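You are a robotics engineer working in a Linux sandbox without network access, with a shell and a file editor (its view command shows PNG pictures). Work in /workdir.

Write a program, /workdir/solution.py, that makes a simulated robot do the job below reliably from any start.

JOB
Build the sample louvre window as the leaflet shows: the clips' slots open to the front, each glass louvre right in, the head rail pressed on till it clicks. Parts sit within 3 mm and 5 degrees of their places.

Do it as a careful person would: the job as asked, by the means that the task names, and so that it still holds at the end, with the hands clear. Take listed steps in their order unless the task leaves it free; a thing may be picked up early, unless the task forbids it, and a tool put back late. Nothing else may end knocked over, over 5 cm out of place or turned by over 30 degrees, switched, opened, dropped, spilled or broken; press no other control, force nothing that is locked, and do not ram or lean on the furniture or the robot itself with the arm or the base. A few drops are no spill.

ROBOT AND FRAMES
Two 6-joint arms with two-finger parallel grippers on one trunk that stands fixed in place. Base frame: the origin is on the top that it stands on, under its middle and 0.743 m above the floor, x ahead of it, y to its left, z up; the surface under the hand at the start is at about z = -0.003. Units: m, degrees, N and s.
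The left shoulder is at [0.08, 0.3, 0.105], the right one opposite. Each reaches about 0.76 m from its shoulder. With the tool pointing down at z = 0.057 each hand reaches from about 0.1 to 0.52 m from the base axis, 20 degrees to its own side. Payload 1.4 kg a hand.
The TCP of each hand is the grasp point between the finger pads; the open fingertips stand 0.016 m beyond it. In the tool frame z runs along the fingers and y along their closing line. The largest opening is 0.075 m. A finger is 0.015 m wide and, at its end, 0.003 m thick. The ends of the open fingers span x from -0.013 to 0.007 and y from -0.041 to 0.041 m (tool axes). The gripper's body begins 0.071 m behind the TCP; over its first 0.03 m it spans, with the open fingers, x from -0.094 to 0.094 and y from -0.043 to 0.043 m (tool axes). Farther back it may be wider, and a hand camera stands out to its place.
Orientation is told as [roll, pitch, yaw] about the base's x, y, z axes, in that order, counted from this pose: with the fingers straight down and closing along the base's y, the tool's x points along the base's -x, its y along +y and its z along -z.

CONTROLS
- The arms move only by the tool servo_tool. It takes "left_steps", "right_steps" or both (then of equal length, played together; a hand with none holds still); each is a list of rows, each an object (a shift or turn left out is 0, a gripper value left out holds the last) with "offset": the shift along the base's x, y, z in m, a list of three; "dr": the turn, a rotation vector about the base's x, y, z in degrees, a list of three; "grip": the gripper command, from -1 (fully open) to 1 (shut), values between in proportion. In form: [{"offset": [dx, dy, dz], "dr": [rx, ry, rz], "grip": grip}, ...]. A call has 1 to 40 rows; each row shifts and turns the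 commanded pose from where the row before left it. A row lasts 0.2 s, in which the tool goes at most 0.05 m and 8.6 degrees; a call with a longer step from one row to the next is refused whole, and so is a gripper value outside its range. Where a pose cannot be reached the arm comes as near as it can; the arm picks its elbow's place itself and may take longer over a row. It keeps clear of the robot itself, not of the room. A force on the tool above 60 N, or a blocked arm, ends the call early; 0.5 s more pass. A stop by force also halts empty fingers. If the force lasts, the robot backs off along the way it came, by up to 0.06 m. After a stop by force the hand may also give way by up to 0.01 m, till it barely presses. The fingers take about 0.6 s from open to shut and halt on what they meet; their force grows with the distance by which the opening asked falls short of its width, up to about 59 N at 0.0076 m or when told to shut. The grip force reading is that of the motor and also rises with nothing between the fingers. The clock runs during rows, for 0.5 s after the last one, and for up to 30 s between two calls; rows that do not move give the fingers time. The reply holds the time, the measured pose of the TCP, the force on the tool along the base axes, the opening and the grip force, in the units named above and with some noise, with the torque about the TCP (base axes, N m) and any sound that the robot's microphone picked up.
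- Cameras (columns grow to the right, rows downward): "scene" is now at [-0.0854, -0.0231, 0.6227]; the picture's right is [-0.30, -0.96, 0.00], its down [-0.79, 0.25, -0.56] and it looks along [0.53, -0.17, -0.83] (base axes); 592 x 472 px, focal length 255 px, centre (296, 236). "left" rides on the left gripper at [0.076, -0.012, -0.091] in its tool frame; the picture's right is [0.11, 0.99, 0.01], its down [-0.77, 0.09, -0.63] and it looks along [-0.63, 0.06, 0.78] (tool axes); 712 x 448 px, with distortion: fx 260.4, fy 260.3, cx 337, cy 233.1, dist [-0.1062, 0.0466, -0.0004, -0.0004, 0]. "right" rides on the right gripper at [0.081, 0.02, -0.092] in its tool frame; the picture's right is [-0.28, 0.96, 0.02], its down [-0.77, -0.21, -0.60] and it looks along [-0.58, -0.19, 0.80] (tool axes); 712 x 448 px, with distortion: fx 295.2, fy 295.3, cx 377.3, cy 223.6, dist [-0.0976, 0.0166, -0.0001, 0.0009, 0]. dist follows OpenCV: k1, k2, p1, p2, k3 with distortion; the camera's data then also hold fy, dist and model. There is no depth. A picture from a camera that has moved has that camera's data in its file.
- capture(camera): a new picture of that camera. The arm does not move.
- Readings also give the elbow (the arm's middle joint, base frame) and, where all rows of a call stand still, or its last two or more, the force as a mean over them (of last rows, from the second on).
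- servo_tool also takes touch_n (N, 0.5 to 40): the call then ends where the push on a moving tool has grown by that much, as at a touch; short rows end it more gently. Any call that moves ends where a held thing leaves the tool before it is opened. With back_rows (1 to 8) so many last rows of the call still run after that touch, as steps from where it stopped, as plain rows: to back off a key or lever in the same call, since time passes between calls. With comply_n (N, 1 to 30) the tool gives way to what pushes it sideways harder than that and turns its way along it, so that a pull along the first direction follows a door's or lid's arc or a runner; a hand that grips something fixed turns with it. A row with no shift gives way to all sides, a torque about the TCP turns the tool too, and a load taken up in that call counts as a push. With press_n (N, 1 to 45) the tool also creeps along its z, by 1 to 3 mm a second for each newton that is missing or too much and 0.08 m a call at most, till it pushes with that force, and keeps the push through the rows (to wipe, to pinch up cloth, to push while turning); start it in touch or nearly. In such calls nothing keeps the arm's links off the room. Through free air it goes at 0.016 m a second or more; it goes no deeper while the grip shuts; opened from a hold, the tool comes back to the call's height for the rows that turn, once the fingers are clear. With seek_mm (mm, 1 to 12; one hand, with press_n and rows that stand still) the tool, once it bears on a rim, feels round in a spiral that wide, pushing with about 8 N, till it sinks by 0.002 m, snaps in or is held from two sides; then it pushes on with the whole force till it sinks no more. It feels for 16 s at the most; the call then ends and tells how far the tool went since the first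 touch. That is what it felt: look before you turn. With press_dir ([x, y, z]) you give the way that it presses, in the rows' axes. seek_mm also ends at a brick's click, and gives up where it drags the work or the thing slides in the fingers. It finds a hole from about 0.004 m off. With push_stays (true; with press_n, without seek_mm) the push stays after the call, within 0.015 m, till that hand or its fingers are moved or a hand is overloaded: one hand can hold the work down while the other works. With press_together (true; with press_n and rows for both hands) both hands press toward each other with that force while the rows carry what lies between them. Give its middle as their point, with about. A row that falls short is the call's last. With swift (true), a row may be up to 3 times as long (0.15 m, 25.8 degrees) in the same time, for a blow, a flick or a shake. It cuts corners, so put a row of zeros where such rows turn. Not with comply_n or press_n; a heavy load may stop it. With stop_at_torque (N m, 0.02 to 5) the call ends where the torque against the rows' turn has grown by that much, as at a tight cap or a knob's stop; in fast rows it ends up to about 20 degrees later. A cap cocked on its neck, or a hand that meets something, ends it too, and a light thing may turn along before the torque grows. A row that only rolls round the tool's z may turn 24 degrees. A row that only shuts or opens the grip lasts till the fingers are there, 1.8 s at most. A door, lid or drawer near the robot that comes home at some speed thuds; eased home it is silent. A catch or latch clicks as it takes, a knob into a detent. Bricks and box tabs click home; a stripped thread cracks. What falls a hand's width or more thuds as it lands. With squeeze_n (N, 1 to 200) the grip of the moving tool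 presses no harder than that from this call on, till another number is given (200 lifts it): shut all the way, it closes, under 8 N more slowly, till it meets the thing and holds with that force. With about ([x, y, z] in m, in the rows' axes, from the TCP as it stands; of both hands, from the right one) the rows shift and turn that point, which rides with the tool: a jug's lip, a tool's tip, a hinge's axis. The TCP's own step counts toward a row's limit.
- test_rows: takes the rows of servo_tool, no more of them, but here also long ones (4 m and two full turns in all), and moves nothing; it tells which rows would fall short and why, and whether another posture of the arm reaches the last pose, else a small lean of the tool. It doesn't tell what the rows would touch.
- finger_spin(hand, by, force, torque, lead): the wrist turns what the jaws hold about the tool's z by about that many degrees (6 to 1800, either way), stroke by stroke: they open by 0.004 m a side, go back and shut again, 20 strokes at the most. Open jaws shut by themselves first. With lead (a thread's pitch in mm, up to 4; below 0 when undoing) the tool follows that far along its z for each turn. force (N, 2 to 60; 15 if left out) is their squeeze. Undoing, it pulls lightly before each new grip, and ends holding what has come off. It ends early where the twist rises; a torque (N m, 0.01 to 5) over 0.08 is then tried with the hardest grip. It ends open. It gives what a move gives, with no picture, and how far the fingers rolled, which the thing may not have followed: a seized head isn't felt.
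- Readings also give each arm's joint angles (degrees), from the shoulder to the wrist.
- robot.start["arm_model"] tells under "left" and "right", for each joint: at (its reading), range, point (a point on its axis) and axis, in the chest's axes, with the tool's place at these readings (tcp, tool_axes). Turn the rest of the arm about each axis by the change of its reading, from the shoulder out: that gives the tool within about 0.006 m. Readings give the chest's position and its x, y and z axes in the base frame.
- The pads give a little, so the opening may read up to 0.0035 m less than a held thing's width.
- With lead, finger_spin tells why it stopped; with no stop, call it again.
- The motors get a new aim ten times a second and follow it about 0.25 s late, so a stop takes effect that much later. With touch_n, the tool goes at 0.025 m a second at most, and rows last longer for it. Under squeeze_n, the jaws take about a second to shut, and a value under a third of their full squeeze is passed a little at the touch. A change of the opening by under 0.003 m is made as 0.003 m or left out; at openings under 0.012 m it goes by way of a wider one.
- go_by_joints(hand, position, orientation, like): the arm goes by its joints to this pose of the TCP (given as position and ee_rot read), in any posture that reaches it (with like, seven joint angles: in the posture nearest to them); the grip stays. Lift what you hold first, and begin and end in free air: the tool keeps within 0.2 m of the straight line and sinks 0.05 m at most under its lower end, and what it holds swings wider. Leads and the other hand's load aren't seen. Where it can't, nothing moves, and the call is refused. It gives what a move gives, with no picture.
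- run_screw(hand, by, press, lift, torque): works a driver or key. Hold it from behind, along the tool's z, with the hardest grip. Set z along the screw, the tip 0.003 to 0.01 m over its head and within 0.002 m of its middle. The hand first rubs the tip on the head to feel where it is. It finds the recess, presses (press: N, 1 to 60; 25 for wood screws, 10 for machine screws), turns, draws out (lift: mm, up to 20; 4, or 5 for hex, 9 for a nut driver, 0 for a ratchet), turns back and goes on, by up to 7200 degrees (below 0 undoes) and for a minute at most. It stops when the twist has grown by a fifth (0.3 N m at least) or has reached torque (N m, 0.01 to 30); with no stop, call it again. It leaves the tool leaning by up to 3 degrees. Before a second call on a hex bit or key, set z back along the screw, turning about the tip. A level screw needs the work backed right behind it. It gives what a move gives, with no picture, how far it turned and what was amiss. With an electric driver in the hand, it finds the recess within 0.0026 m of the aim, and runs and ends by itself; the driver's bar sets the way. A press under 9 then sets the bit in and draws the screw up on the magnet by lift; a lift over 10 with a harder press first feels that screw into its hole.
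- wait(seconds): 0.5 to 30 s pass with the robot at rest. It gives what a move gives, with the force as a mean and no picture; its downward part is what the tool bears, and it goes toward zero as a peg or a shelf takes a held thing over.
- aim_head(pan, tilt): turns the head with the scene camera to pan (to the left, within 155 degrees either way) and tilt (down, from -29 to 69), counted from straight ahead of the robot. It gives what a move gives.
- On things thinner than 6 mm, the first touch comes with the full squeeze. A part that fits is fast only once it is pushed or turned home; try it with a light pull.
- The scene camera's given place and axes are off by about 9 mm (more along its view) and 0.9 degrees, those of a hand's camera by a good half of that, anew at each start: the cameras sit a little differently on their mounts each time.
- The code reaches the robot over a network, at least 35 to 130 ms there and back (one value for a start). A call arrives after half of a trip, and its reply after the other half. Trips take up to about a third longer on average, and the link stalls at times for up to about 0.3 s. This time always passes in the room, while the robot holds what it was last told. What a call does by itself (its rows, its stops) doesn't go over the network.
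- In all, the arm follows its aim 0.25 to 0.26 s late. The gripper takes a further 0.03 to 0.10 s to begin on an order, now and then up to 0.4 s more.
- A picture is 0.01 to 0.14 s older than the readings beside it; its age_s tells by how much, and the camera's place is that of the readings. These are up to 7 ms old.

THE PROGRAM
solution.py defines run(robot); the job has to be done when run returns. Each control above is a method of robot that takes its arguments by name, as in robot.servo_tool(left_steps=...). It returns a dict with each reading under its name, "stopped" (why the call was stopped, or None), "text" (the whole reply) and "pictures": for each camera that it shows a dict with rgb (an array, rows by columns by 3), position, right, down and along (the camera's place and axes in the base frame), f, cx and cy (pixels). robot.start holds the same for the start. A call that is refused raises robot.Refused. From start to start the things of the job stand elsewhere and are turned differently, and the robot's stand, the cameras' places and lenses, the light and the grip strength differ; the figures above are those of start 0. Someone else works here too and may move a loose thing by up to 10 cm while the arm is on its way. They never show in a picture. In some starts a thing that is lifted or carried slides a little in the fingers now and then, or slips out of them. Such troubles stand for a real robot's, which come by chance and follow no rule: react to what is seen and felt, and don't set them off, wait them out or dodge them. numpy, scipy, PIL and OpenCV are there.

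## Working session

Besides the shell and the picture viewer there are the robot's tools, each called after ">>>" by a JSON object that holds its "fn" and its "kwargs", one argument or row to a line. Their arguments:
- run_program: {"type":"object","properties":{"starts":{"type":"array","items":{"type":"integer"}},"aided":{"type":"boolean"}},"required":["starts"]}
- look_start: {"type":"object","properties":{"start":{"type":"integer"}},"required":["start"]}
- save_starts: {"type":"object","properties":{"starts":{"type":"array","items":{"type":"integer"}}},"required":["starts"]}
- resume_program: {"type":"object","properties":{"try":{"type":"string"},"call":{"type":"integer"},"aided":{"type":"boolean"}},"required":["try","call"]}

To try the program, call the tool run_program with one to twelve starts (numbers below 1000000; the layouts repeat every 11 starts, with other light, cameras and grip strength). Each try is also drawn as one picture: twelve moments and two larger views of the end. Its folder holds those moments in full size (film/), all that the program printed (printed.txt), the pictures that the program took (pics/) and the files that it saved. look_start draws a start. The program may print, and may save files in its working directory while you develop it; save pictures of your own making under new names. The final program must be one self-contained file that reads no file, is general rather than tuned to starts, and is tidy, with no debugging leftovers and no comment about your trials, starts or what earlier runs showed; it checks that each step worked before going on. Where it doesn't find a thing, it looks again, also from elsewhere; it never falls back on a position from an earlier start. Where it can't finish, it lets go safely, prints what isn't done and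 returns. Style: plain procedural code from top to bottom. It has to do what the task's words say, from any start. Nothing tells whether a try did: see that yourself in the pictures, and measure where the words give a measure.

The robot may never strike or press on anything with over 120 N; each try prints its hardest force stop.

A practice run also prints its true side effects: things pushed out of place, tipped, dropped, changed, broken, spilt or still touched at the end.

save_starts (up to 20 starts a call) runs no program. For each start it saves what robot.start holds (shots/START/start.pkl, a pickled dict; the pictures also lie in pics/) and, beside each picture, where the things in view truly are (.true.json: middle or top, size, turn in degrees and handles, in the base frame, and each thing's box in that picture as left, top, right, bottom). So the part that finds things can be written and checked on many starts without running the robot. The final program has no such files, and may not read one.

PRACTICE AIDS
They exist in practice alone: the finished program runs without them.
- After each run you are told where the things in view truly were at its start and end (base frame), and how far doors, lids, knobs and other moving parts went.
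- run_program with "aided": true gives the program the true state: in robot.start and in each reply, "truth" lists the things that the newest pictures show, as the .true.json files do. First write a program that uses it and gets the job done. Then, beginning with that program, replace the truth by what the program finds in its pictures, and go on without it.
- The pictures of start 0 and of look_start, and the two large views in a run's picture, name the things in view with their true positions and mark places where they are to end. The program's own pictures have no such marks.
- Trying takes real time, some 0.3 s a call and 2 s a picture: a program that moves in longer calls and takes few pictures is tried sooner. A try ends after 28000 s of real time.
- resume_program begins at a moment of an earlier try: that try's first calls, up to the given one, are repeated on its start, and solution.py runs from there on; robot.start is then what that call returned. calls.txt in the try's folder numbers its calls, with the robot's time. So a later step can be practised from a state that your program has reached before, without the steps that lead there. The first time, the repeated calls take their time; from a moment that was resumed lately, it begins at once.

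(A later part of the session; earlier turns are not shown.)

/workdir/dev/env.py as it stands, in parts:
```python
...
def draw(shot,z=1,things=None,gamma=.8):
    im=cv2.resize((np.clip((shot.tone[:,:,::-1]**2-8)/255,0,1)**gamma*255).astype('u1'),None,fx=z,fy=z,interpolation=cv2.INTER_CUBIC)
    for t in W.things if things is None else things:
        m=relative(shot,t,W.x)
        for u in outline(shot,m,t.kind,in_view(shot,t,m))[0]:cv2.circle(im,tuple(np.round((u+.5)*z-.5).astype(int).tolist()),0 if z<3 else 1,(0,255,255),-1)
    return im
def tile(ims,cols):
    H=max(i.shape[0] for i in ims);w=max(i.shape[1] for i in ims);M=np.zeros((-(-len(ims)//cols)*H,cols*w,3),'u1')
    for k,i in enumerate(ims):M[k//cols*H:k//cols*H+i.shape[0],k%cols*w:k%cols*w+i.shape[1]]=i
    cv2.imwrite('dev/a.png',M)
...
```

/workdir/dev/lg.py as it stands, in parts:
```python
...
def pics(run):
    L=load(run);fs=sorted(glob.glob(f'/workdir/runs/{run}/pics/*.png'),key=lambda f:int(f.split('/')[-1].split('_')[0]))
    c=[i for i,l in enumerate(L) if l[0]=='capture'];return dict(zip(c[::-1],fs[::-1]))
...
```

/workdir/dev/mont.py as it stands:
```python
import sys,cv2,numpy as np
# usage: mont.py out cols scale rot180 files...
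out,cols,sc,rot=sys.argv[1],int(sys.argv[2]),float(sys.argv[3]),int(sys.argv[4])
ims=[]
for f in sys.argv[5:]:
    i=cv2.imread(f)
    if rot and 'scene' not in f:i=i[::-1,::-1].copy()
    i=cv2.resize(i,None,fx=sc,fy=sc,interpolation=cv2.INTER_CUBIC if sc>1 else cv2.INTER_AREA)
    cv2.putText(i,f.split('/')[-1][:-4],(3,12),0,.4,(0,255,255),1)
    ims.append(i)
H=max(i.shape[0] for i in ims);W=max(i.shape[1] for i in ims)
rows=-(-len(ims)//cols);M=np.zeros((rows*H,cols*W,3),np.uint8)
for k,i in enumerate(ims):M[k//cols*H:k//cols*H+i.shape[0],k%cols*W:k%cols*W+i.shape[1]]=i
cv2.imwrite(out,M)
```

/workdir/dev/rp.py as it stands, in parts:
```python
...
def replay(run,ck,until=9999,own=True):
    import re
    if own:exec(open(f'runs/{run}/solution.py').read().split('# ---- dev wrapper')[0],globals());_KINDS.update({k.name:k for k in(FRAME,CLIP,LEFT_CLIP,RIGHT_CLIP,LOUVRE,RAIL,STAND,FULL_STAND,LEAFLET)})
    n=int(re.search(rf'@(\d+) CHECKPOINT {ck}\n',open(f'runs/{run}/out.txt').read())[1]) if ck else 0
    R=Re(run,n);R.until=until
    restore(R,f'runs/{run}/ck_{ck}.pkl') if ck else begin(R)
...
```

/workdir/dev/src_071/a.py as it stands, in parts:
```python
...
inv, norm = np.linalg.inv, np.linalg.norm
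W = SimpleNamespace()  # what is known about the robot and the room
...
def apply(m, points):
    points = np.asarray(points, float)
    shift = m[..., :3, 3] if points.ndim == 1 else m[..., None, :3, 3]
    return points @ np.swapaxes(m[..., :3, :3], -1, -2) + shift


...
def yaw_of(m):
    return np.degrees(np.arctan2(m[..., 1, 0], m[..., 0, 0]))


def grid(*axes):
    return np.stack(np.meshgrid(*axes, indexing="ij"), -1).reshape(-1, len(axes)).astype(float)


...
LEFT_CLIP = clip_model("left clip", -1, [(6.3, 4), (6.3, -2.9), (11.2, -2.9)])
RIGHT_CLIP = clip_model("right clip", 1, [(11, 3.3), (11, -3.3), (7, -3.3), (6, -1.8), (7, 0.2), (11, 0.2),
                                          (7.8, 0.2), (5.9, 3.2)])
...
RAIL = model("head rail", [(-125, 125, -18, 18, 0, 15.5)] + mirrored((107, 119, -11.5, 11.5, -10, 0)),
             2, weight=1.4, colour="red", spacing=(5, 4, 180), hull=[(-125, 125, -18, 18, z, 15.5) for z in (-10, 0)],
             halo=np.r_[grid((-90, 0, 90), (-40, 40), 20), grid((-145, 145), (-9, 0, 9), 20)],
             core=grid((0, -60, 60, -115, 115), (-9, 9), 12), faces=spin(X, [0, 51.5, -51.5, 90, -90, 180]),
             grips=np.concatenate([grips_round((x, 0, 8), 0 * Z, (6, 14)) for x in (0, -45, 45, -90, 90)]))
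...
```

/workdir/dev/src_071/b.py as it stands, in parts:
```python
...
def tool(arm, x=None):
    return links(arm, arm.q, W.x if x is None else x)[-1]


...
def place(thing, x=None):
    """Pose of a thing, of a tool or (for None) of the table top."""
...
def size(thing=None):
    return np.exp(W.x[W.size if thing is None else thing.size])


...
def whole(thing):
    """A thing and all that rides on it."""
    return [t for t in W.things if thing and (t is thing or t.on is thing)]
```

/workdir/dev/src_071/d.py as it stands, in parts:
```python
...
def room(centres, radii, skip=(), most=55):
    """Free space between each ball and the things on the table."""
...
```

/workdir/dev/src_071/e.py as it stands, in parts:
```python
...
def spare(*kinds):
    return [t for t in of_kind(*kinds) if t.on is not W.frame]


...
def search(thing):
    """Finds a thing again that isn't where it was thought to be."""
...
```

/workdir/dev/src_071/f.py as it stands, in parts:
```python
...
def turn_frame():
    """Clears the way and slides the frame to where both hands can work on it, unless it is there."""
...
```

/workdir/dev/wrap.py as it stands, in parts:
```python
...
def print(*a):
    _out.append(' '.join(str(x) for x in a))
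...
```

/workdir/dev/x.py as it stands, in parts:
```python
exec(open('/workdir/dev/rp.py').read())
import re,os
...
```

View /workdir/dev/a.png

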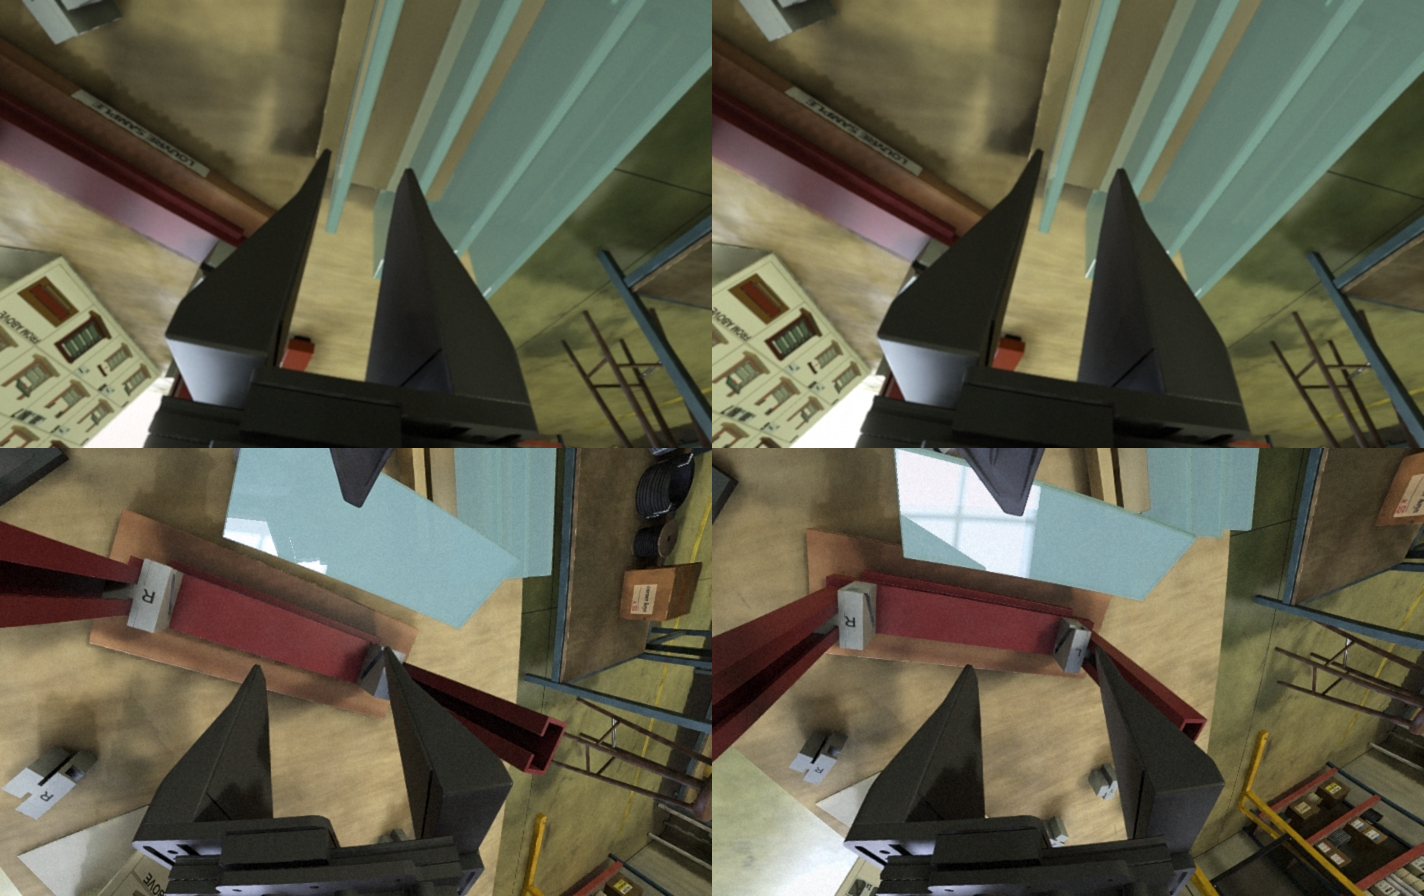

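View /workdir/dev/b.png

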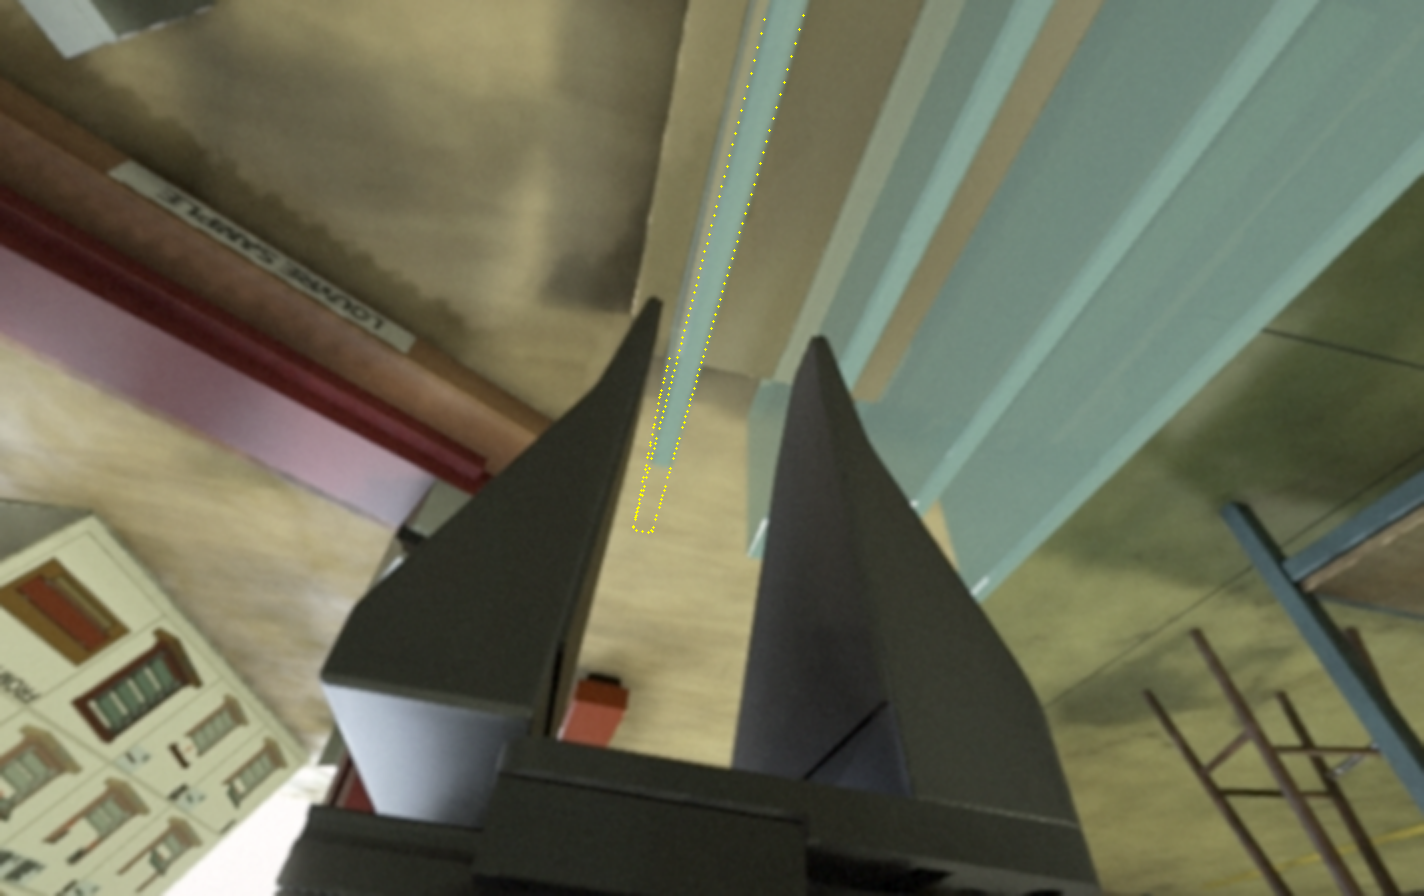

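```bash
cd /workdir && grep -n "louvre1\|stand" runs/071_start102/out.txt | head -40 | cut -c1-150; grep -i "moved\|someone" runs/071_start102/*.txt | head
```

```text
2:   #6 s stand w86 m0.87 n316 s6
5:   #8 l stand w86 m0.80 n109 s7
7:   #10 l stand w86 m0.92 n67 s4
10:   #12 l stand w86 m0.76 n238 s5
16:   #14 l stand w86 m0.73 n103 s2
22:   #19 s stand w86 m0.90 n308 s2
26:   #21 l stand w86 m0.78 n143 s12
30:   #23 l stand w86 m0.64 n320 s16
41:   #29 l stand w86 m0.84 n72 s3
53:   #35 l stand w86 m0.83 n590 s6
54:   #37 l stand w86 m0.79 n602 s3
60:   #40 r stand w86 m0.71 n508 s8
66:   #43 r stand w86 m0.92 n139 s5
71:   #45 r stand w86 m0.81 n459 s7
76:   #47 r stand w86 m0.85 n62 s6
81:   #49 r stand w86 m0.77 n650 s5
96:   #53 r stand w86 m0.70 n44 s2
264:   #229 l louvre171 m0.27 n163 s4
268:   #230 l stand86 m0.89 n31 s14
271:   #232 l stand86 m0.88 n43 s3
273:   #235 l louvre171 m0.13 n165 s3
277:   #236 l stand86 m0.36 n36 s4
281:   #239 l stand86 m0.88 n55 s16
284:   #241 l stand86 m0.69 n47 s4
286:   #244 l louvre171 m0.10 n77 s3
290:   #245 l stand86 m0.86 n79 s17
293:   #247 l stand86 m0.93 n66 s2
295:   #250 l louvre171 m0.19 n166 s2
299:   #251 l stand86 m0.96 n31 s0
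302:   #253 l stand86 m0.83 n40 s1
304:   #256 l louvre171 m0.13 n167 s3
308:   #257 l stand86 m0.94 n30 s15
311:   #259 l stand86 m0.81 n42 s1
313:   #262 l louvre171 m0.10 n172 s4
321:   #266 l stand86 m0.85 n42 s1
324:   #268 l stand86 m0.91 n43 s5
326:   #271 l louvre171 m0.17 n170 s2
334:   #275 l stand86 m0.90 n61 s0
337:   #277 l stand86 m0.84 n65 s0
339:   #280 l louvre171 m0.12 n169 s1
```

```bash
cd /workdir && sed -n '/CHECKPOINT survey/,/CHECKPOINT frame/p' runs/071_start102/out.txt | grep -v "clip" | cut -c1-170 | head -90; ls runs/071_start102/film; ls runs/071_start102/pics | awk -F_ '$1>=40 && $1<=75' | tr '\n' ' '
```

```text
  @58 CHECKPOINT survey
  @58 way [ 357.94 -179.62] 48.42430075085608 -157.99999999999997 3
   #61 r left cl98 m0.79 n222 s3
   #65 r left cl98 m0.85 n236 s1
  @65 grip [-2.81 -0.04  0.18 -0.13 -0.01 -0.03]
   #67 r left cl98 m0.83 n238 s0
   #72 r left cl98 m0.85 n215 s3
   #75 r right c123 m0.68 n216 s1
   #80 r right c123 m0.67 n233 s3
  @80 grip [-1.5   0.37 -2.74 -0.41 -0.8  -0.39]
   #82 r right c123 m0.65 n233 s1
   #87 r right c123 m0.66 n224 s1
   #90 r right c147 m0.80 n228 s2
   #96 r right c147 m0.73 n251 s1
  @96 grip [-0.26  0.16 -1.95 -0.03 -0.54 -0.16]
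   #98 r right c147 m0.76 n248 s1
   #103 r right c147 m0.80 n227 s3
  @103 drag 20 [-121.56    0.    178.58] [-0.   -0.77 -0.64]
   #106 r frame80 m0.79 n155 s121
  @108 picked frame 21.8 [ 2.67 -0.6  -0.02  0.26 -0.5  -0.56]
   #109 r frame80 m0.82 n122 s8
  @109 grip [-3.28  1.78  4.41  1.68 -0.16  1.79]
  @110 haul [-0.79  6.16  4.22 -0.61  0.4   3.85] [ 0.06  0.26 -0.45  0.37 -0.02  0.41] [6.4 4.4 1.4] 21.8
  @111 haul [-0.25  8.34  4.59 -0.05 -0.77  3.64] [ 0.22  0.05 -0.8   0.55 -1.36 -1.44] [-0.8  2.3  0.9] 22.700000000000003
  @112 haul [-11.07   5.23   2.72   0.26   1.21   1.8 ] [ 0.46 -0.01 -1.15  0.75 -2.78 -2.79] [ 0.7  0.7 -0.4] 25.0
  @113 haul [-25.12   2.07 -22.64  -3.04   7.43   0.95] [ 0.66 -0.48 -1.2   2.46 -3.43 -3.56] [ 3.2  1.5 -0.6] 26.200000000000003
  @114 haul [-23.35   1.87 -22.41  -1.9    8.05   0.01] [ 1.35 -0.13 -0.42  6.46 -1.76 -4.36] [17.4 -1.7  8.7] 26.599999999999998
  @115 haul [ 0.02 -2.94 -2.26  0.55  1.5  -1.14] [ 1.86  0.3   0.45  9.92 -0.61 -4.24] [3.7 1.1 0.5] 25.6
  @116 haul [ 0.5  -4.08 -1.6   0.11  0.91 -1.53] [ 1.56  0.68  0.16 10.21 -0.85 -3.55] [5.7 2.2 1.7] 25.6
  @117 haul [ 0.81 -3.61 -1.21 -0.03  0.98 -1.41] [ 1.26  0.52  0.66  9.74 -0.75 -2.62] [9.5 1.2 2.9] 25.6
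  @118 haul [ 0.77 -3.39 -1.02 -0.08  0.83 -1.28] [ 1.03  0.59  0.65  9.61 -0.57 -1.73] [3.9 3.2 0.8] 25.3
  @119 haul [ 0.78 -3.05 -1.02 -0.33  0.6  -0.89] [ 0.82  0.64  0.66  9.47 -0.39 -0.95] [7.8 2.4 4.1] 25.3
   #123 r frame80 m0.46 n265 s2
  @123 dragged [ 7.95  7.57  0.04 -0.01 -0.   -7.34]
  @123 way [ 325.23 -146.87] 162.66161702681066 -149.99999999999997 0
  @123 drag 25 [-121.55    0.    178.56] [-0.59  0.   -0.81]
   #126 r frame80 m0.27 n320 s339
  @126 search frame [ 421.15 -153.49  104.05]
  @127 cands []
  @128 cands []
  @131 cands [1.01 0.75]
   #131 s frame80 m0.75 n318 s1
  @133 cands [0.89]
   #133 l frame80 m0.69 n969 s1
  @133 found [441.97 -91.9  103.86] [ -0.02   0.01 156.76]
  @133 way [ 325.25 -146.86] 156.75964364741145 -149.99999999999997 0
  @133 drag 25 [-121.54    0.    178.54] [-0.59  0.   -0.81]
   #136 r frame80 m0.79 n305 s9
  @138 picked frame 32.300000000000004 [ 0.07 -0.12  1.23  0.09 -0.07 -0.46]
   #139 r frame80 m0.62 n405 s1
  @139 grip [-1.61  0.57 -1.01  0.18  0.01  0.22]
  @140 haul [ 4.53  5.45  3.53 -0.23 -0.78  4.48] [ 0.1   1.26 -2.32  1.45 -0.07  0.42] [-1.4  1.7  0.9] 32.599999999999994
  @141 haul [-9.22  2.77  2.33 -1.91  0.88  4.07] [ 0.16  1.31 -2.6   0.47 -1.14 -2.14] [4.7 3.8 1.7] 33.6
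  @142 haul [ -6.12 -19.41   1.51  -2.62   1.27  -2.81] [ 0.6   0.82 -2.38  1.23 -1.58 -4.32] [ 0.5  3.5 -3. ] 33.300000000000004
  @143 haul [ -6.23 -12.26  -9.86  -1.52   1.86  -2.11] [ 0.06  0.22 -2.29  3.17 -0.04 -4.05] [ 3.9  4.9 -0.9] 32.300000000000004
  @144 haul [-3.17 -5.63 -6.89 -0.83  1.38 -1.67] [-0.31 -0.24 -1.02  3.77  0.67 -3.48] [3.4 5.5 0.2] 32.300000000000004
  @145 haul [-5.74  2.17 -3.16 -0.46  0.98  0.04] [-0.44 -0.23 -0.49  4.2   1.2  -2.79] [7.8 4.8 2.4] 32.300000000000004
  @146 haul [-6.65  3.85 -2.52 -0.01  1.16  0.65] [-0.01 -0.22 -0.35  4.7   1.4  -2.43] [ 4.8  1.1 -1.3] 32.300000000000004
  @147 haul [-4.96  0.83 -2.53  0.18  1.26  0.11] [ 0.4  -0.23 -0.25  5.22  1.13 -2.22] [ 4.2  1.  -2.1] 32.300000000000004
  @148 haul [ 3.37  3.65  3.32  1.14 -0.79 -0.16] [ 0.49 -0.25 -0.14  5.73  0.76 -1.93] [ 4.2  1.1 -1. ] 32.300000000000004
  @149 haul [ 3.37  3.65  3.3   1.16 -0.82 -0.16] [ 0.48 -0.25 -0.29  5.12  0.52 -1.64] [ 0.1 -0.8 -4.2] 32.300000000000004
   #153 r frame80 m0.64 n359 s6
  @153 dragged [-0.86 -3.8  -0.04 -0.01  0.01  0.02]
  @153 CHECKPOINT frame
00_0s.png
01_22s.png
02_70s.png
03_99s.png
04_166s.png
05_216s.png
06_307s.png
07_364s.png
08_512s.png
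09_642s.png
10_804s.png
11_863s.png
040_left.json 040_left.png 043_left.json 043_left.png 045_left.json 045_left.png 048_left.json 048_left.png 050_left.json 050_left.png 055_right.json 055_right.png 059_right.json 059_right.png 062_right.json 062_right.png 064_right.json 064_right.png 067_right.json 067_right.png 069_right.json 069_right.png 072_right.json 072_right.png 074_right.json 074_right.png 
```

```bash
cd /workdir && cat > dev/x1.py <<'E'
exec(open('/workdir/dev/rp.py').read())
P=lg.pics('071_start102')
ks=sorted(P) if isinstance(P,dict) else range(len(P))
ims=[]
for i in (109,123,126,131,133,153):
    im=cv2.imread(P[i]);cv2.putText(im,str(i),(10,30),0,1,(0,255,255),2);ims.append(im)
tile(ims,2)
E
python dev/x1.py 2>&1 | tail; python dev/mont.py dev/b.png 2 1.2 0 runs/071_start102/film/05_216s.png runs/071_start102/film/06_307s.png runs/071_start102/film/07_364s.png runs/071_start102/film/08_512s.png; grep -n "^ *1\(0[3-9]\|[1-5][0-9]\)" runs/071_start102/calls.txt | cut -c1-60 | awk 'NR%4==0'
```

```text
106:106 284.2 s capture
110:110 290.5 s servo_tool
114:114 301.3 s servo_tool
118:118 306.9 s servo_tool
122:122 312.1 s servo_tool
126:126 319.2 s capture
130:130 326.3 s servo_tool
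134:134 333.5 s servo_tool
138:138 342.5 s servo_tool
142:142 350.4 s servo_tool
146:146 358.2 s servo_tool
150:150 363.1 s servo_tool
154:154 367.1 s servo_tool
158:158 379.7 s servo_tool
```

View /workdir/dev/a.png

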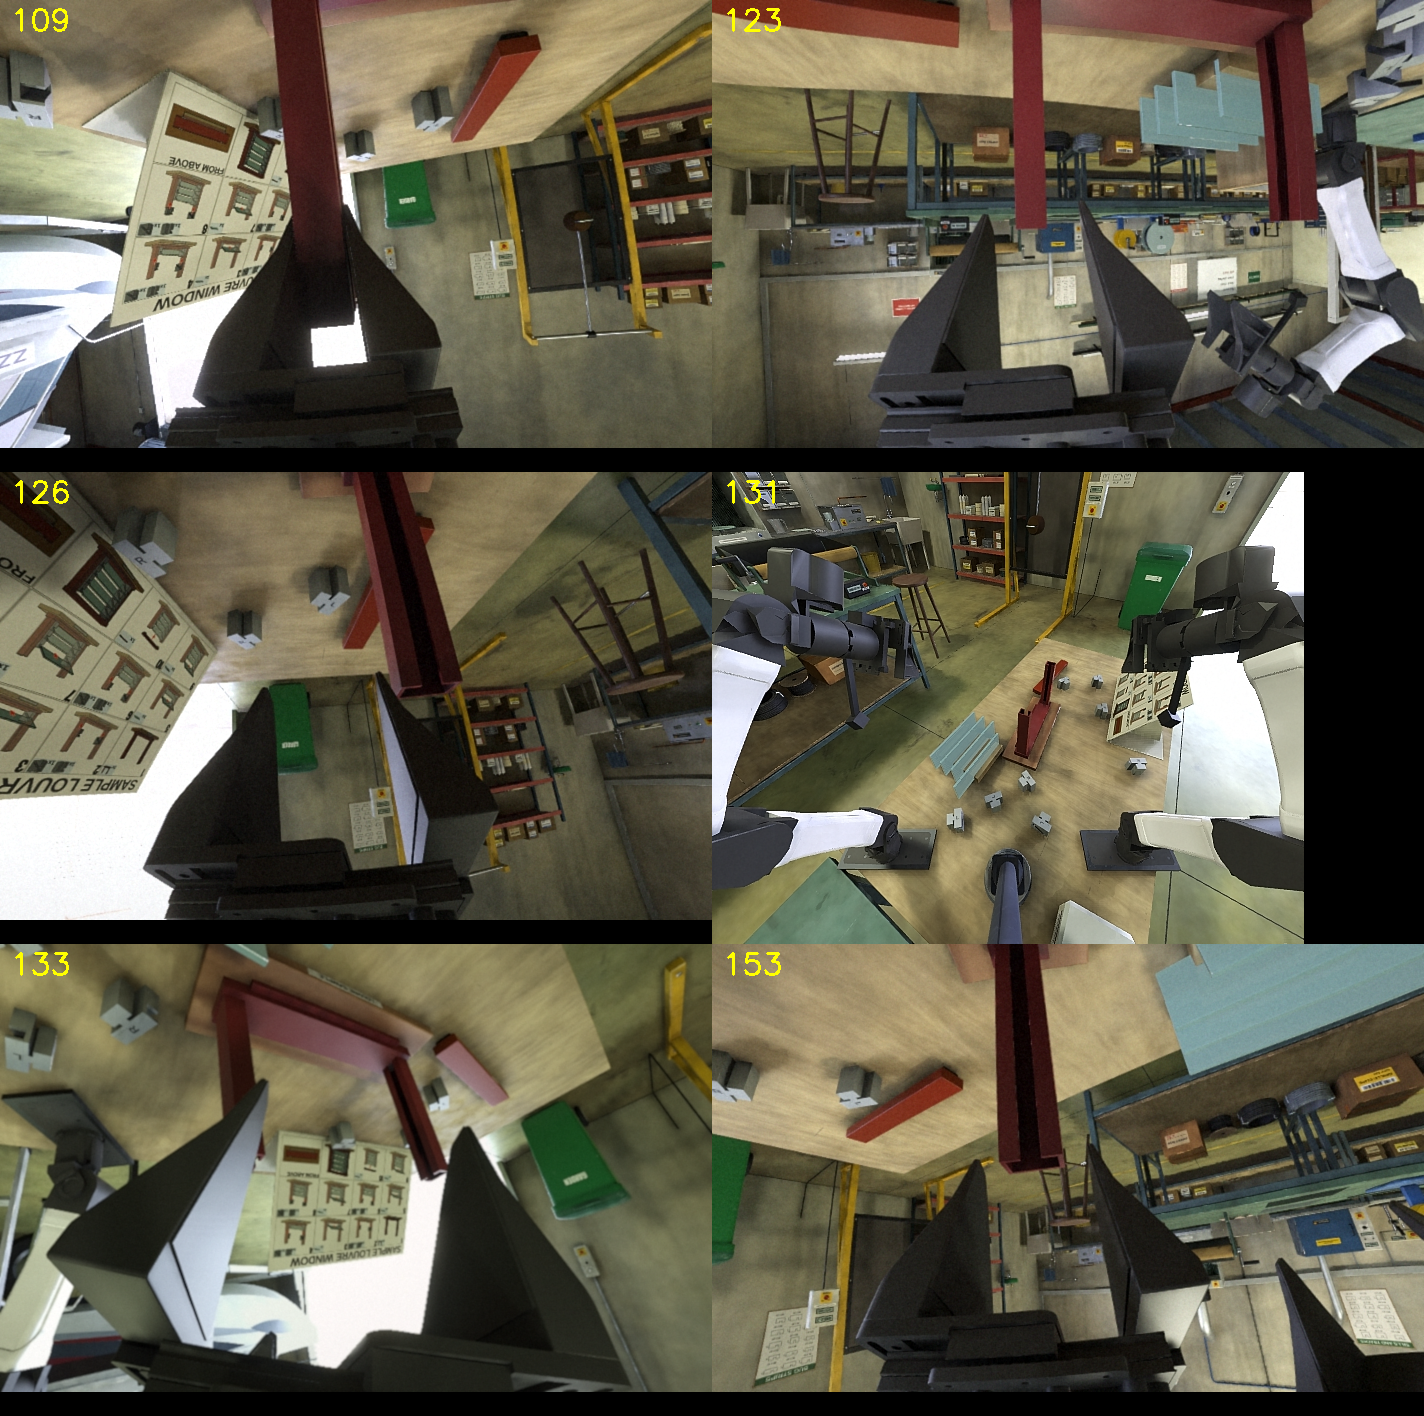

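```bash
cd /workdir && cat > dev/x1.py <<'E'
exec(open('/workdir/dev/rp.py').read())
replay('071_start102','survey',until=126)
ims={}
_take=take
def take(arm):
    s=_take(arm);i=len(W.robot.log)-1
    if i in (61,72,75,87,103,106,109,123,126):
        ims[i]=draw(s,1);cv2.putText(ims[i],str(i),(10,30),0,1,(0,255,255),2)
        print(i,'frame',place(W.frame)[:3,3],yaw_of(place(W.frame)),'tool',tool(W.right)[:3,3])
    return s
_haul=haul
def haul(arm,poses):
    fr=poses@inv(tool(arm))@place(W.frame)
    rim = np.r_[grid(range(-145, 146, 29), (-55, 0, 55), 10), grid((-125, 125), 0, (100, 200))] * size()
    for f in fr[::2]: print(f[:2,3],round(yaw_of(f)),round(room(apply(f,rim),0,spare(LEFT_CLIP,RIGHT_CLIP,RAIL)+whole(W.frame),200).min()))
    _haul(arm,poses)
try: turn_frame()
except End: pass
tile([ims[i] for i in (61,72,106,109,123,126)],2)
E
python dev/x1.py 2>&1 | tail -50 | grep -v "haul"
```

```text
  @58 way [ 357.94 -179.62] 48.42430075085608 -157.99999999999997 3
  @58 shift left clip 98 right [366.37 -41.01  16.95] [120. 140.] -80.00000000000003
61 frame [506.3  -90.55  -4.74] 48.42430075085608 tool [334.39 -45.61  82.57]
  @63 picked left clip 46.699999999999996 [ 1.18 -0.58  0.74 -0.01  0.2  -0.08]
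  @65 grip [-2.81 -0.04  0.18 -0.13 -0.01 -0.03]
72 frame [506.32 -90.55  -4.89] 48.42637857551109 tool [125.51 104.45  76.16]
  @72 shift right clip 123 right [ 606.57 -189.08   16.52] [ 280. -400.] 0.0
75 frame [506.25 -90.85  -4.99] 48.480464805420695 tool [ 588.17 -220.17   74.45]
  @78 picked right clip 35.8 [-1.34 -1.31  1.52  0.13  0.16 -0.11]
  @80 grip [-1.5   0.37 -2.74 -0.41 -0.8  -0.39]
87 frame [506.26 -90.85  -5.  ] 48.479749564677036 tool [ 281.25 -367.84   71.3 ]
  @87 shift right clip 147 right [ 570.49 -294.03   16.81] [ 520. -360.] -100.0
  @94 picked right clip 35.8 [ 0.43  0.27  0.93  0.04 -0.    0.16]
  @96 grip [-0.26  0.16 -1.95 -0.03 -0.54 -0.16]
103 frame [506.1  -90.91  -4.97] 48.46438649195815 tool [ 504.17 -357.66   82.62]
  @103 drag 20 [-121.56    0.    178.58] [-0.   -0.77 -0.64]
106 frame [506.09 -91.51  -5.  ] 48.418526695670685 tool [ 407.62 -166.32  216.78]
  @108 picked frame 21.8 [ 2.67 -0.6  -0.02  0.26 -0.5  -0.56]
109 frame [503.5  -93.18  -5.46] 45.662534723348294 tool [ 418.15 -177.34  173.16]
  @109 grip [-3.28  1.78  4.41  1.68 -0.16  1.79]
[506.   -96.12] 50 99
[ 504.12 -103.35] 63 88
[ 501.14 -110.49] 76 55
[ 496.43 -117.57] 88 28
[ 489.48 -124.6 ] 101 5
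[ 479.92 -131.6 ] 114 22
[ 467.55 -138.58] 127 24
[ 452.39 -145.57] 140 24
[ 434.62 -152.6 ] 152 58
[ 414.6  -159.68] 165 101
123 frame [ 417.63 -153.67   -4.66] 164.5099172745527 tool [ 525.95 -213.38  215.96]
  @123 dragged [ 7.95  7.57  0.04 -0.01 -0.   -7.34]
  @123 way [ 325.23 -146.87] 162.66161702681066 -149.99999999999997 0
  @123 drag 25 [-121.55    0.    178.56] [-0.59  0.   -0.81]
126 frame [ 421.15 -153.49   -4.59] 162.66161702681066 tool [ 518.63 -186.59  219.55]
  @126 search frame [ 421.15 -153.49  104.05]
```

View /workdir/dev/a.png

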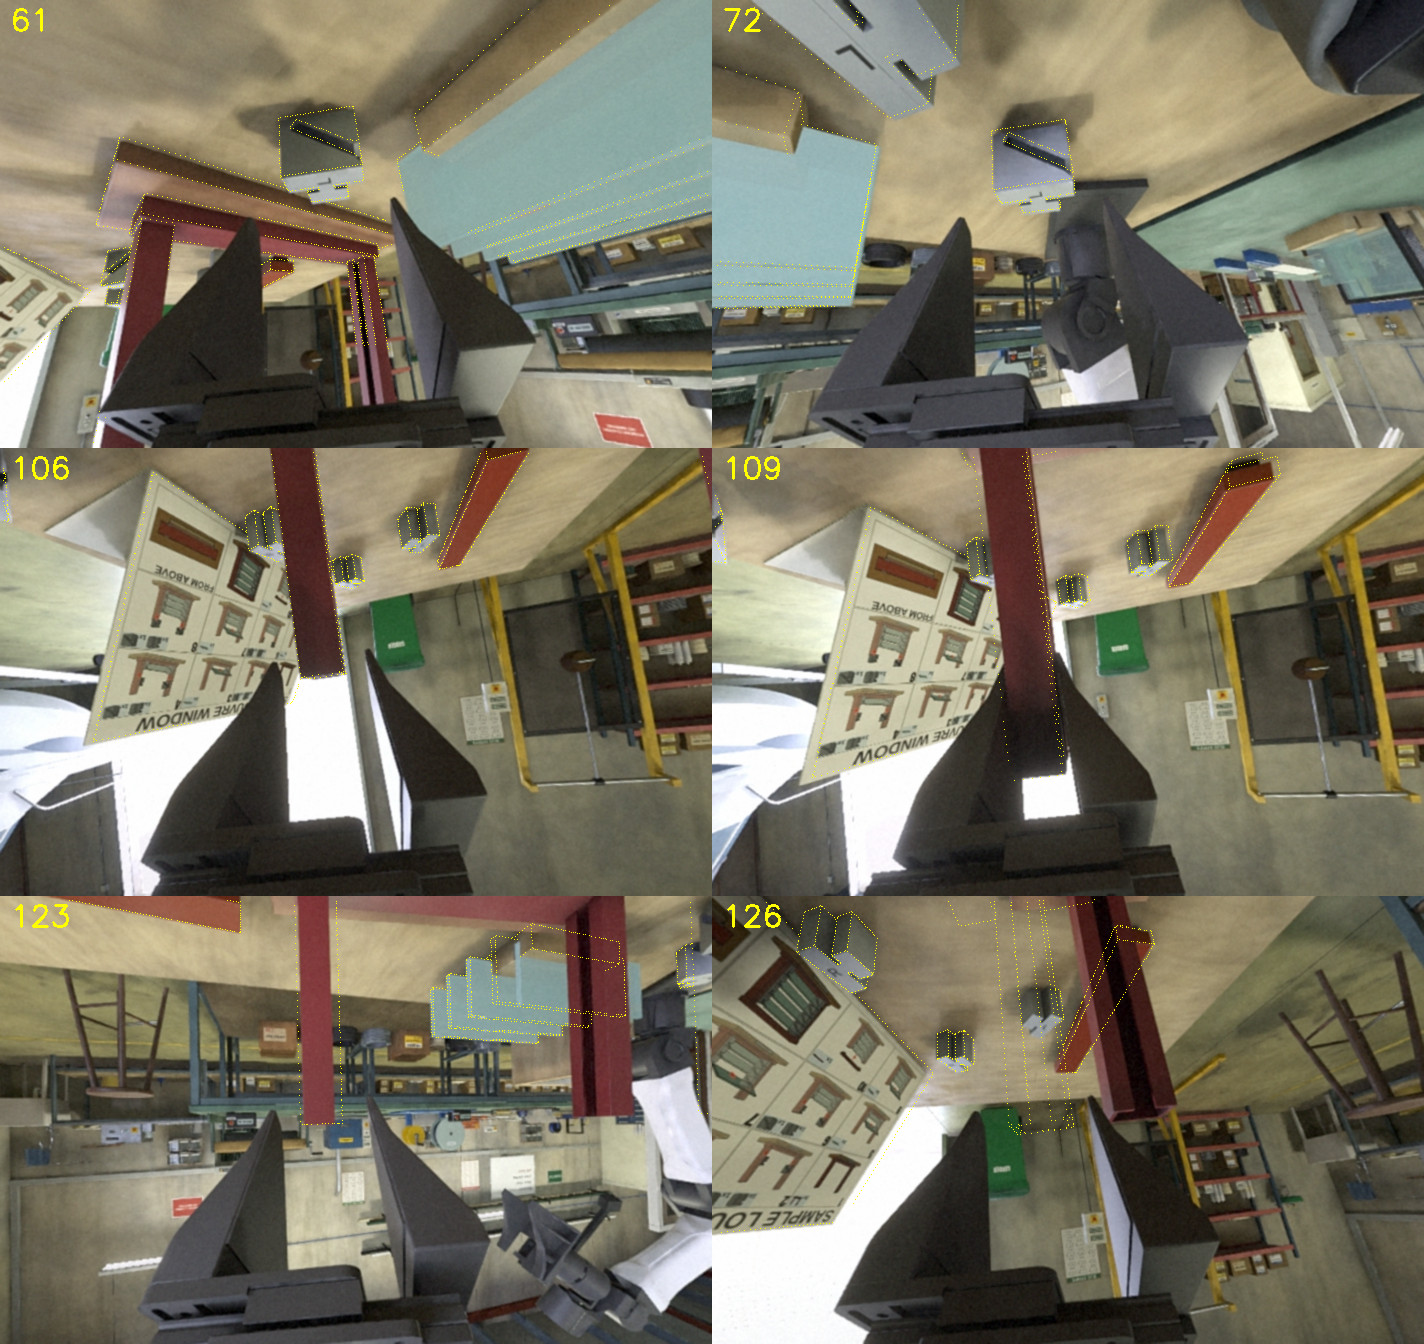

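```bash
cd /workdir && python - <<'E'
import glob,re
for d in sorted(glob.glob('runs/0[5-7]*')):
    try:t=open(d+'/out.txt').read()
    except: continue
    t=t.split('CHECKPOINT frame')[0]
    o=[]
    for l in t.split('\n'):
        w=l.replace('[',' ').replace(']',' ').split()
        if len(w)>2 and w[1]=='drag':o.append(f'| n{w[2]} z({float(w[6]):.1f},{float(w[7]):.1f})')
        elif len(w)>2 and w[1]=='dragged':o.append(f'{last} ({float(w[2]):.0f},{float(w[3]):.0f},{float(w[7]):.0f})')
        elif len(w)>3 and w[1]=='search' and w[2]=='frame':o.append('S')
        if len(w)>3 and w[2].startswith('frame') and w[0][0]=='#':last=w[3]
    s=' '.join(o)
    if re.search(r'z\(-?0\.0,-?0\.[1-9]',s):print(d[5:],int(d.split('start')[1])%11,s)
E
sed -n 1,22p src/b.py; sed -n 84,96p src/b.py; sed -n 8,46p src/d.py
```

```text
# ------------------------------------------------------------------ arms

LOWEST = np.array([-148, -88, 26, -88, 2, -118.0])
HIGHEST = np.array([148, 118, 175, 88, 178, 118.0])
WANDER = np.array([0.1, 0.1, 0.1, 0.15, 0.18, 0.22])
DOWN = spin(Y, 180)

# Balls (x, y, z, radius) that cover each link; a finger's are (x, z, radius).
LINK_BALLS = [np.array(balls, float) for balls in (
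    [(0, 0, -60, 45), (20, 0, 0, 48)],
    [(0, 0, z, 38) for z in (45, 90, 135, 180)] + [(0, 0, 220, 45), (0, -20, 264, 44), (0, 20, 264, 44)],
    [(10, 0, 55, 50), (55, 0, 60, 42), (245, 0, 60, 42)] + [(x, 0, 60, 32) for x in (100, 135, 170, 205)],
    [(35, 0, -5, 32), (70, 0, -30, 32), (72, 0, -74, 38)],
    [(-44, 0, z, 30) for z in (-95, -125, -155, -180)] + [(x, 0, -120, 9) for x in (0, 20, 40, 60)]
    + [(x, y, -73, 14) for x in (-85, -58, -30, -2) for y in (-38, -13, 13, 38)])]
FINGER_BALLS = np.array([
    (5, 14, 2), (-4, 14, 2), (4, 7, 3.5), (-6, 7, 3.5), (4, 0, 5), (-8, 0, 5), (4, -8, 7), (-17, -8, 7),
    (3, -18, 9), (-14, -18, 9), (-31, -18, 9), (2, -31, 12), (-22, -31, 12), (-47, -31, 12),
    (1, -50, 16), (-24, -50, 16), (-48, -50, 16), (-72, -52, 16)], float)

def balls(arm, q, width=None):
    """Centres and radii of the balls that cover an arm at joint readings q."""
    x, z, r = FINGER_BALLS.T
    y = (arm.width if width is None else width) / 2 + r
    hand = np.vstack([LINK_BALLS[-1], np.r_[apply(arm.mount, (0, 0, -14)), 19],
                      np.c_[x, y, z, r], np.c_[x, -y, z, r]])
    local = LINK_BALLS[:-1] + [hand]
    return (np.concatenate([apply(m, b[:, :3]) for m, b in zip(links(arm, q, W.x), local)], -2),
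            np.concatenate([b[:, 3] for b in local]))


# ------------------------------------------------------------------ the estimate

FRICTION = np.array([0.17, 0.33, 0.3, 0.33, 0.25, 0.25])  # what each joint trails by as it moves
MOST_TRIM = np.array([5, 5, 5, 14, 14, 10])
JOINT_COST = np.array([1, 1, 1, 0.6, 0.5, 0.25])


def room(centres, radii, skip=(), most=55):
    """Free space between each ball and the things on the table."""
    gap, radii = np.full(len(centres), float(most)), np.broadcast_to(radii, len(centres))
    for thing in W.things:
        if not among(thing, skip):
            at, s = place(thing), size(thing)
            near = norm(centres - apply(at, thing.kind.middle * s), axis=1) < thing.kind.radius * s + most + radii
            if near.any():
                d = box_distance(thing.kind.hull * s, apply(inv(at), centres[near])) - radii[near]
                gap[near] = np.minimum(gap[near], d)
    return gap


def clearance(arm, q, width=None, skip=()):
    """Least free space round the arm and its load for each row of joint readings."""
    centres, radii = balls(arm, q, width)
    load = held(arm)
    if load and not among(load, skip):
        points = np.r_[load.kind.corners, load.kind.points[::8]] * size()
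        carried = links(arm, q, W.x)[-1] @ inv(tool(arm)) @ place(load)
        centres = np.concatenate([centres, apply(carried, points)], 1)
        radii, skip = np.r_[radii, np.zeros(len(points))], (*skip, load)
    own = norm(centres[:, 19:, None] - centres[:, None, :7], axis=3) - radii[19:, None] - radii[:7]
    lens = box_distance(PLATES, apply(chain(arm, q)[-1] @ arm.mount, -14 * Z)) - 52
    centres, radii, other = centres[:, 4:], radii[4:], other_arm(arm)
    fixed = np.r_[np.column_stack(balls(other, other.q)), POLE]
    flat, flat_radii = centres.reshape(-1, 3), np.tile(radii, len(q))
    boxes = np.r_[PLATES, [(W.unseen / 1.6, 1000, -1000, 1000, -100, W.unseen)]]
    gap = np.minimum.reduce([(cdist(flat, fixed[:, :3]) - fixed[:, 3]).min(1), box_distance(boxes, flat),
                             flat[:, 2] - place(None)[2, 3]]) - flat_radii
    gap = np.minimum(gap, room(flat, flat_radii, skip))
    return np.minimum.reduce([gap.reshape(len(q), -1).min(1), own.min((1, 2)), lens])

Traceback (most recent call last):
  File "<stdin>", line 9, in <module>
IndexError: list index out of range
```

```bash
cd /workdir && cat > dev/drags.py <<'E'
import glob,re,sys
for d in sorted(glob.glob('runs/'+sys.argv[1]+'*')):
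    try:t=open(d+'/out.txt').read()
    except: continue
    t=t.split('CHECKPOINT frame')[0]
    o=[];last=''
    for l in t.split('\n'):
        w=l.replace('[',' ').replace(']',' ').split()
        if len(w)>7 and w[1]=='drag':o.append(f'| n{w[2]} x{float(w[3]):.0f} z({float(w[6]):.1f},{float(w[7]):.1f})')
        elif len(w)>3 and w[1]=='picked' and w[2]=='frame':o.append(f'w{float(w[3]):.0f}')
        elif len(w)>7 and w[1]=='dragged':o.append(f'{last} ({float(w[2]):.0f},{float(w[3]):.0f},{float(w[7]):.0f})')
        elif len(w)>3 and w[1]=='search' and w[2]=='frame':o.append('S')
        if len(w)>3 and w[2].startswith('frame') and w[0][0]=='#':last=w[3]
    s=' '.join(o)
    if re.search(r'w(1\d|2[0-3])',s) or len(sys.argv)>2:print(d[5:],int(d.split('start')[1].split('_')[0])%11,s)
E
python dev/drags.py '0[5-7]'
```

```text
Traceback (most recent call last):
  File "/workdir/dev/drags.py", line 11, in <module>
    elif len(w)>7 and w[1]=='dragged':o.append(f'{last} ({float(w[2]):.0f},{float(w[3]):.0f},{float(w[7]):.0f})')
                                                          ~~~~~^^^^^^
ValueError: could not convert string to float: 'True'
```

```bash
cd /workdir && sed -i "s/w=l.replace('\[',' ')/w=l.replace('True','').replace('False','').replace('[',' ')/" dev/drags.py && python dev/drags.py '0[5-7]'; echo; python dev/drags.py 071 all
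```

```text
059_start64 9 w18 m0.70 (-2,3,2) m0.72 (3,-4,-2) w28 m0.67 (-1,-1,1) m0.72 (1,1,-1)
059_start65 10 w20 m0.81 (-4,15,1) m0.85 (-3,6,0) m0.72 (6,-7,-1) w31 m0.51 (-13,9,7) m0.54 (-3,-3,-0) m0.53 (2,3,0)
064_start80 3 w18 w22 m0.85 (-3,21,10) m0.70 (-5,7,1) m0.68 (-2,4,-0) m0.67 (10,-10,0) S S w32 m0.65 (5,9,4) m0.66 (3,6,1) m0.48 (0,-7,-2)
064_start86 9 w18 m0.64 (-11,19,4) m0.66 (-2,3,0) m0.64 (5,-4,-0)
064_start87 10 w20 m0.80 (-3,3,1) m0.76 (3,-5,-1) w31 m0.72 (-2,5,2) m0.70 (2,-5,-2)
069_start80 3 S w22 m0.73 (-13,3,1) m0.64 (-2,2,-0) m0.78 (2,-6,-1) w32 m0.43 (-15,-2,6) m0.62 (14,-2,-7) w32 m0.56 (-9,3,3) m0.55 (-6,2,2) m0.63 (5,-5,-2)
069_start91 3 w22 m0.75 (-2,-4,2) m0.86 (3,2,-2) w32 m0.67 (0,2,1) m0.74 (1,-2,-1)
069_start96 8 w28 w19 m0.59 (-68,7,3) m0.58 (-9,-3,1) m0.58 (-2,-5,-0) m0.58 (6,-3,-3)
069_start97 9 S w18 m0.52 (-3,2,1) m0.49 (4,-2,-2) w28 m0.51 (-1,2,1) m0.53 (3,-1,-1)
069_start98 10 w20 m0.77 (-2,7,1) m0.83 (3,-7,-2) w31 m0.62 (-6,4,2) m0.69 (7,-4,-3)
071_start102 3 | n20 x-122 z(-0.0,-0.8) w22 m0.46 (8,8,-7) | n25 x-122 z(-0.6,0.0) S | n25 x-122 z(-0.6,0.0) w32 m0.64 (-1,-4,0)
071_start108 9 | n24 x104 z(-0.0,-0.4) w18 m0.65 (1,-2,-1)
071_start109 10 | n21 x115 z(-0.0,-0.8) w20 m0.67 (-1,-8,-1) | n25 x-115 z(-0.4,0.0) w31 m0.69 (-0,5,-1)
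071_start113 3 | n20 x-122 z(-0.0,-0.8) w22 m0.81 (1,-3,-1) | n25 x-122 z(-0.4,0.0) w32 m0.82 (-1,2,-0)

071_start102 3 | n20 x-122 z(-0.0,-0.8) w22 m0.46 (8,8,-7) | n25 x-122 z(-0.6,0.0) S | n25 x-122 z(-0.6,0.0) w32 m0.64 (-1,-4,0)
071_start103 4 | n25 x119 z(-0.2,0.0) w32 m0.64 (-6,-3,0)
071_start104 5 | n25 x-105 z(-0.4,0.0) w28 m0.63 (-0,2,0)
071_start105 6 | n25 x-110 z(-0.4,0.0) w29 m0.73 (2,0,0)
071_start106 7 | n25 x121 z(-0.2,0.0) w32 m0.51 (-4,-1,0)
071_start107 8 | n25 x-107 z(-0.8,0.0) w28 m0.62 (5,1,1)
071_start108 9 | n24 x104 z(-0.0,-0.4) w18 m0.65 (1,-2,-1)
071_start109 10 | n21 x115 z(-0.0,-0.8) w20 m0.67 (-1,-8,-1) | n25 x-115 z(-0.4,0.0) w31 m0.69 (-0,5,-1)
071_start110 0 | n25 x-108 z(-0.4,0.0) w29 m0.62 (1,-2,0)
071_start111 1 | n25 x-104 z(-0.4,0.0) w28 m0.64 (-1,-0,-1)
071_start112 2 | n25 x-104 z(-0.4,0.0) w28 m0.62 (3,2,-0)
071_start113 3 | n20 x-122 z(-0.0,-0.8) w22 m0.81 (1,-3,-1) | n25 x-122 z(-0.4,0.0) w32 m0.82 (-1,2,-0)
```

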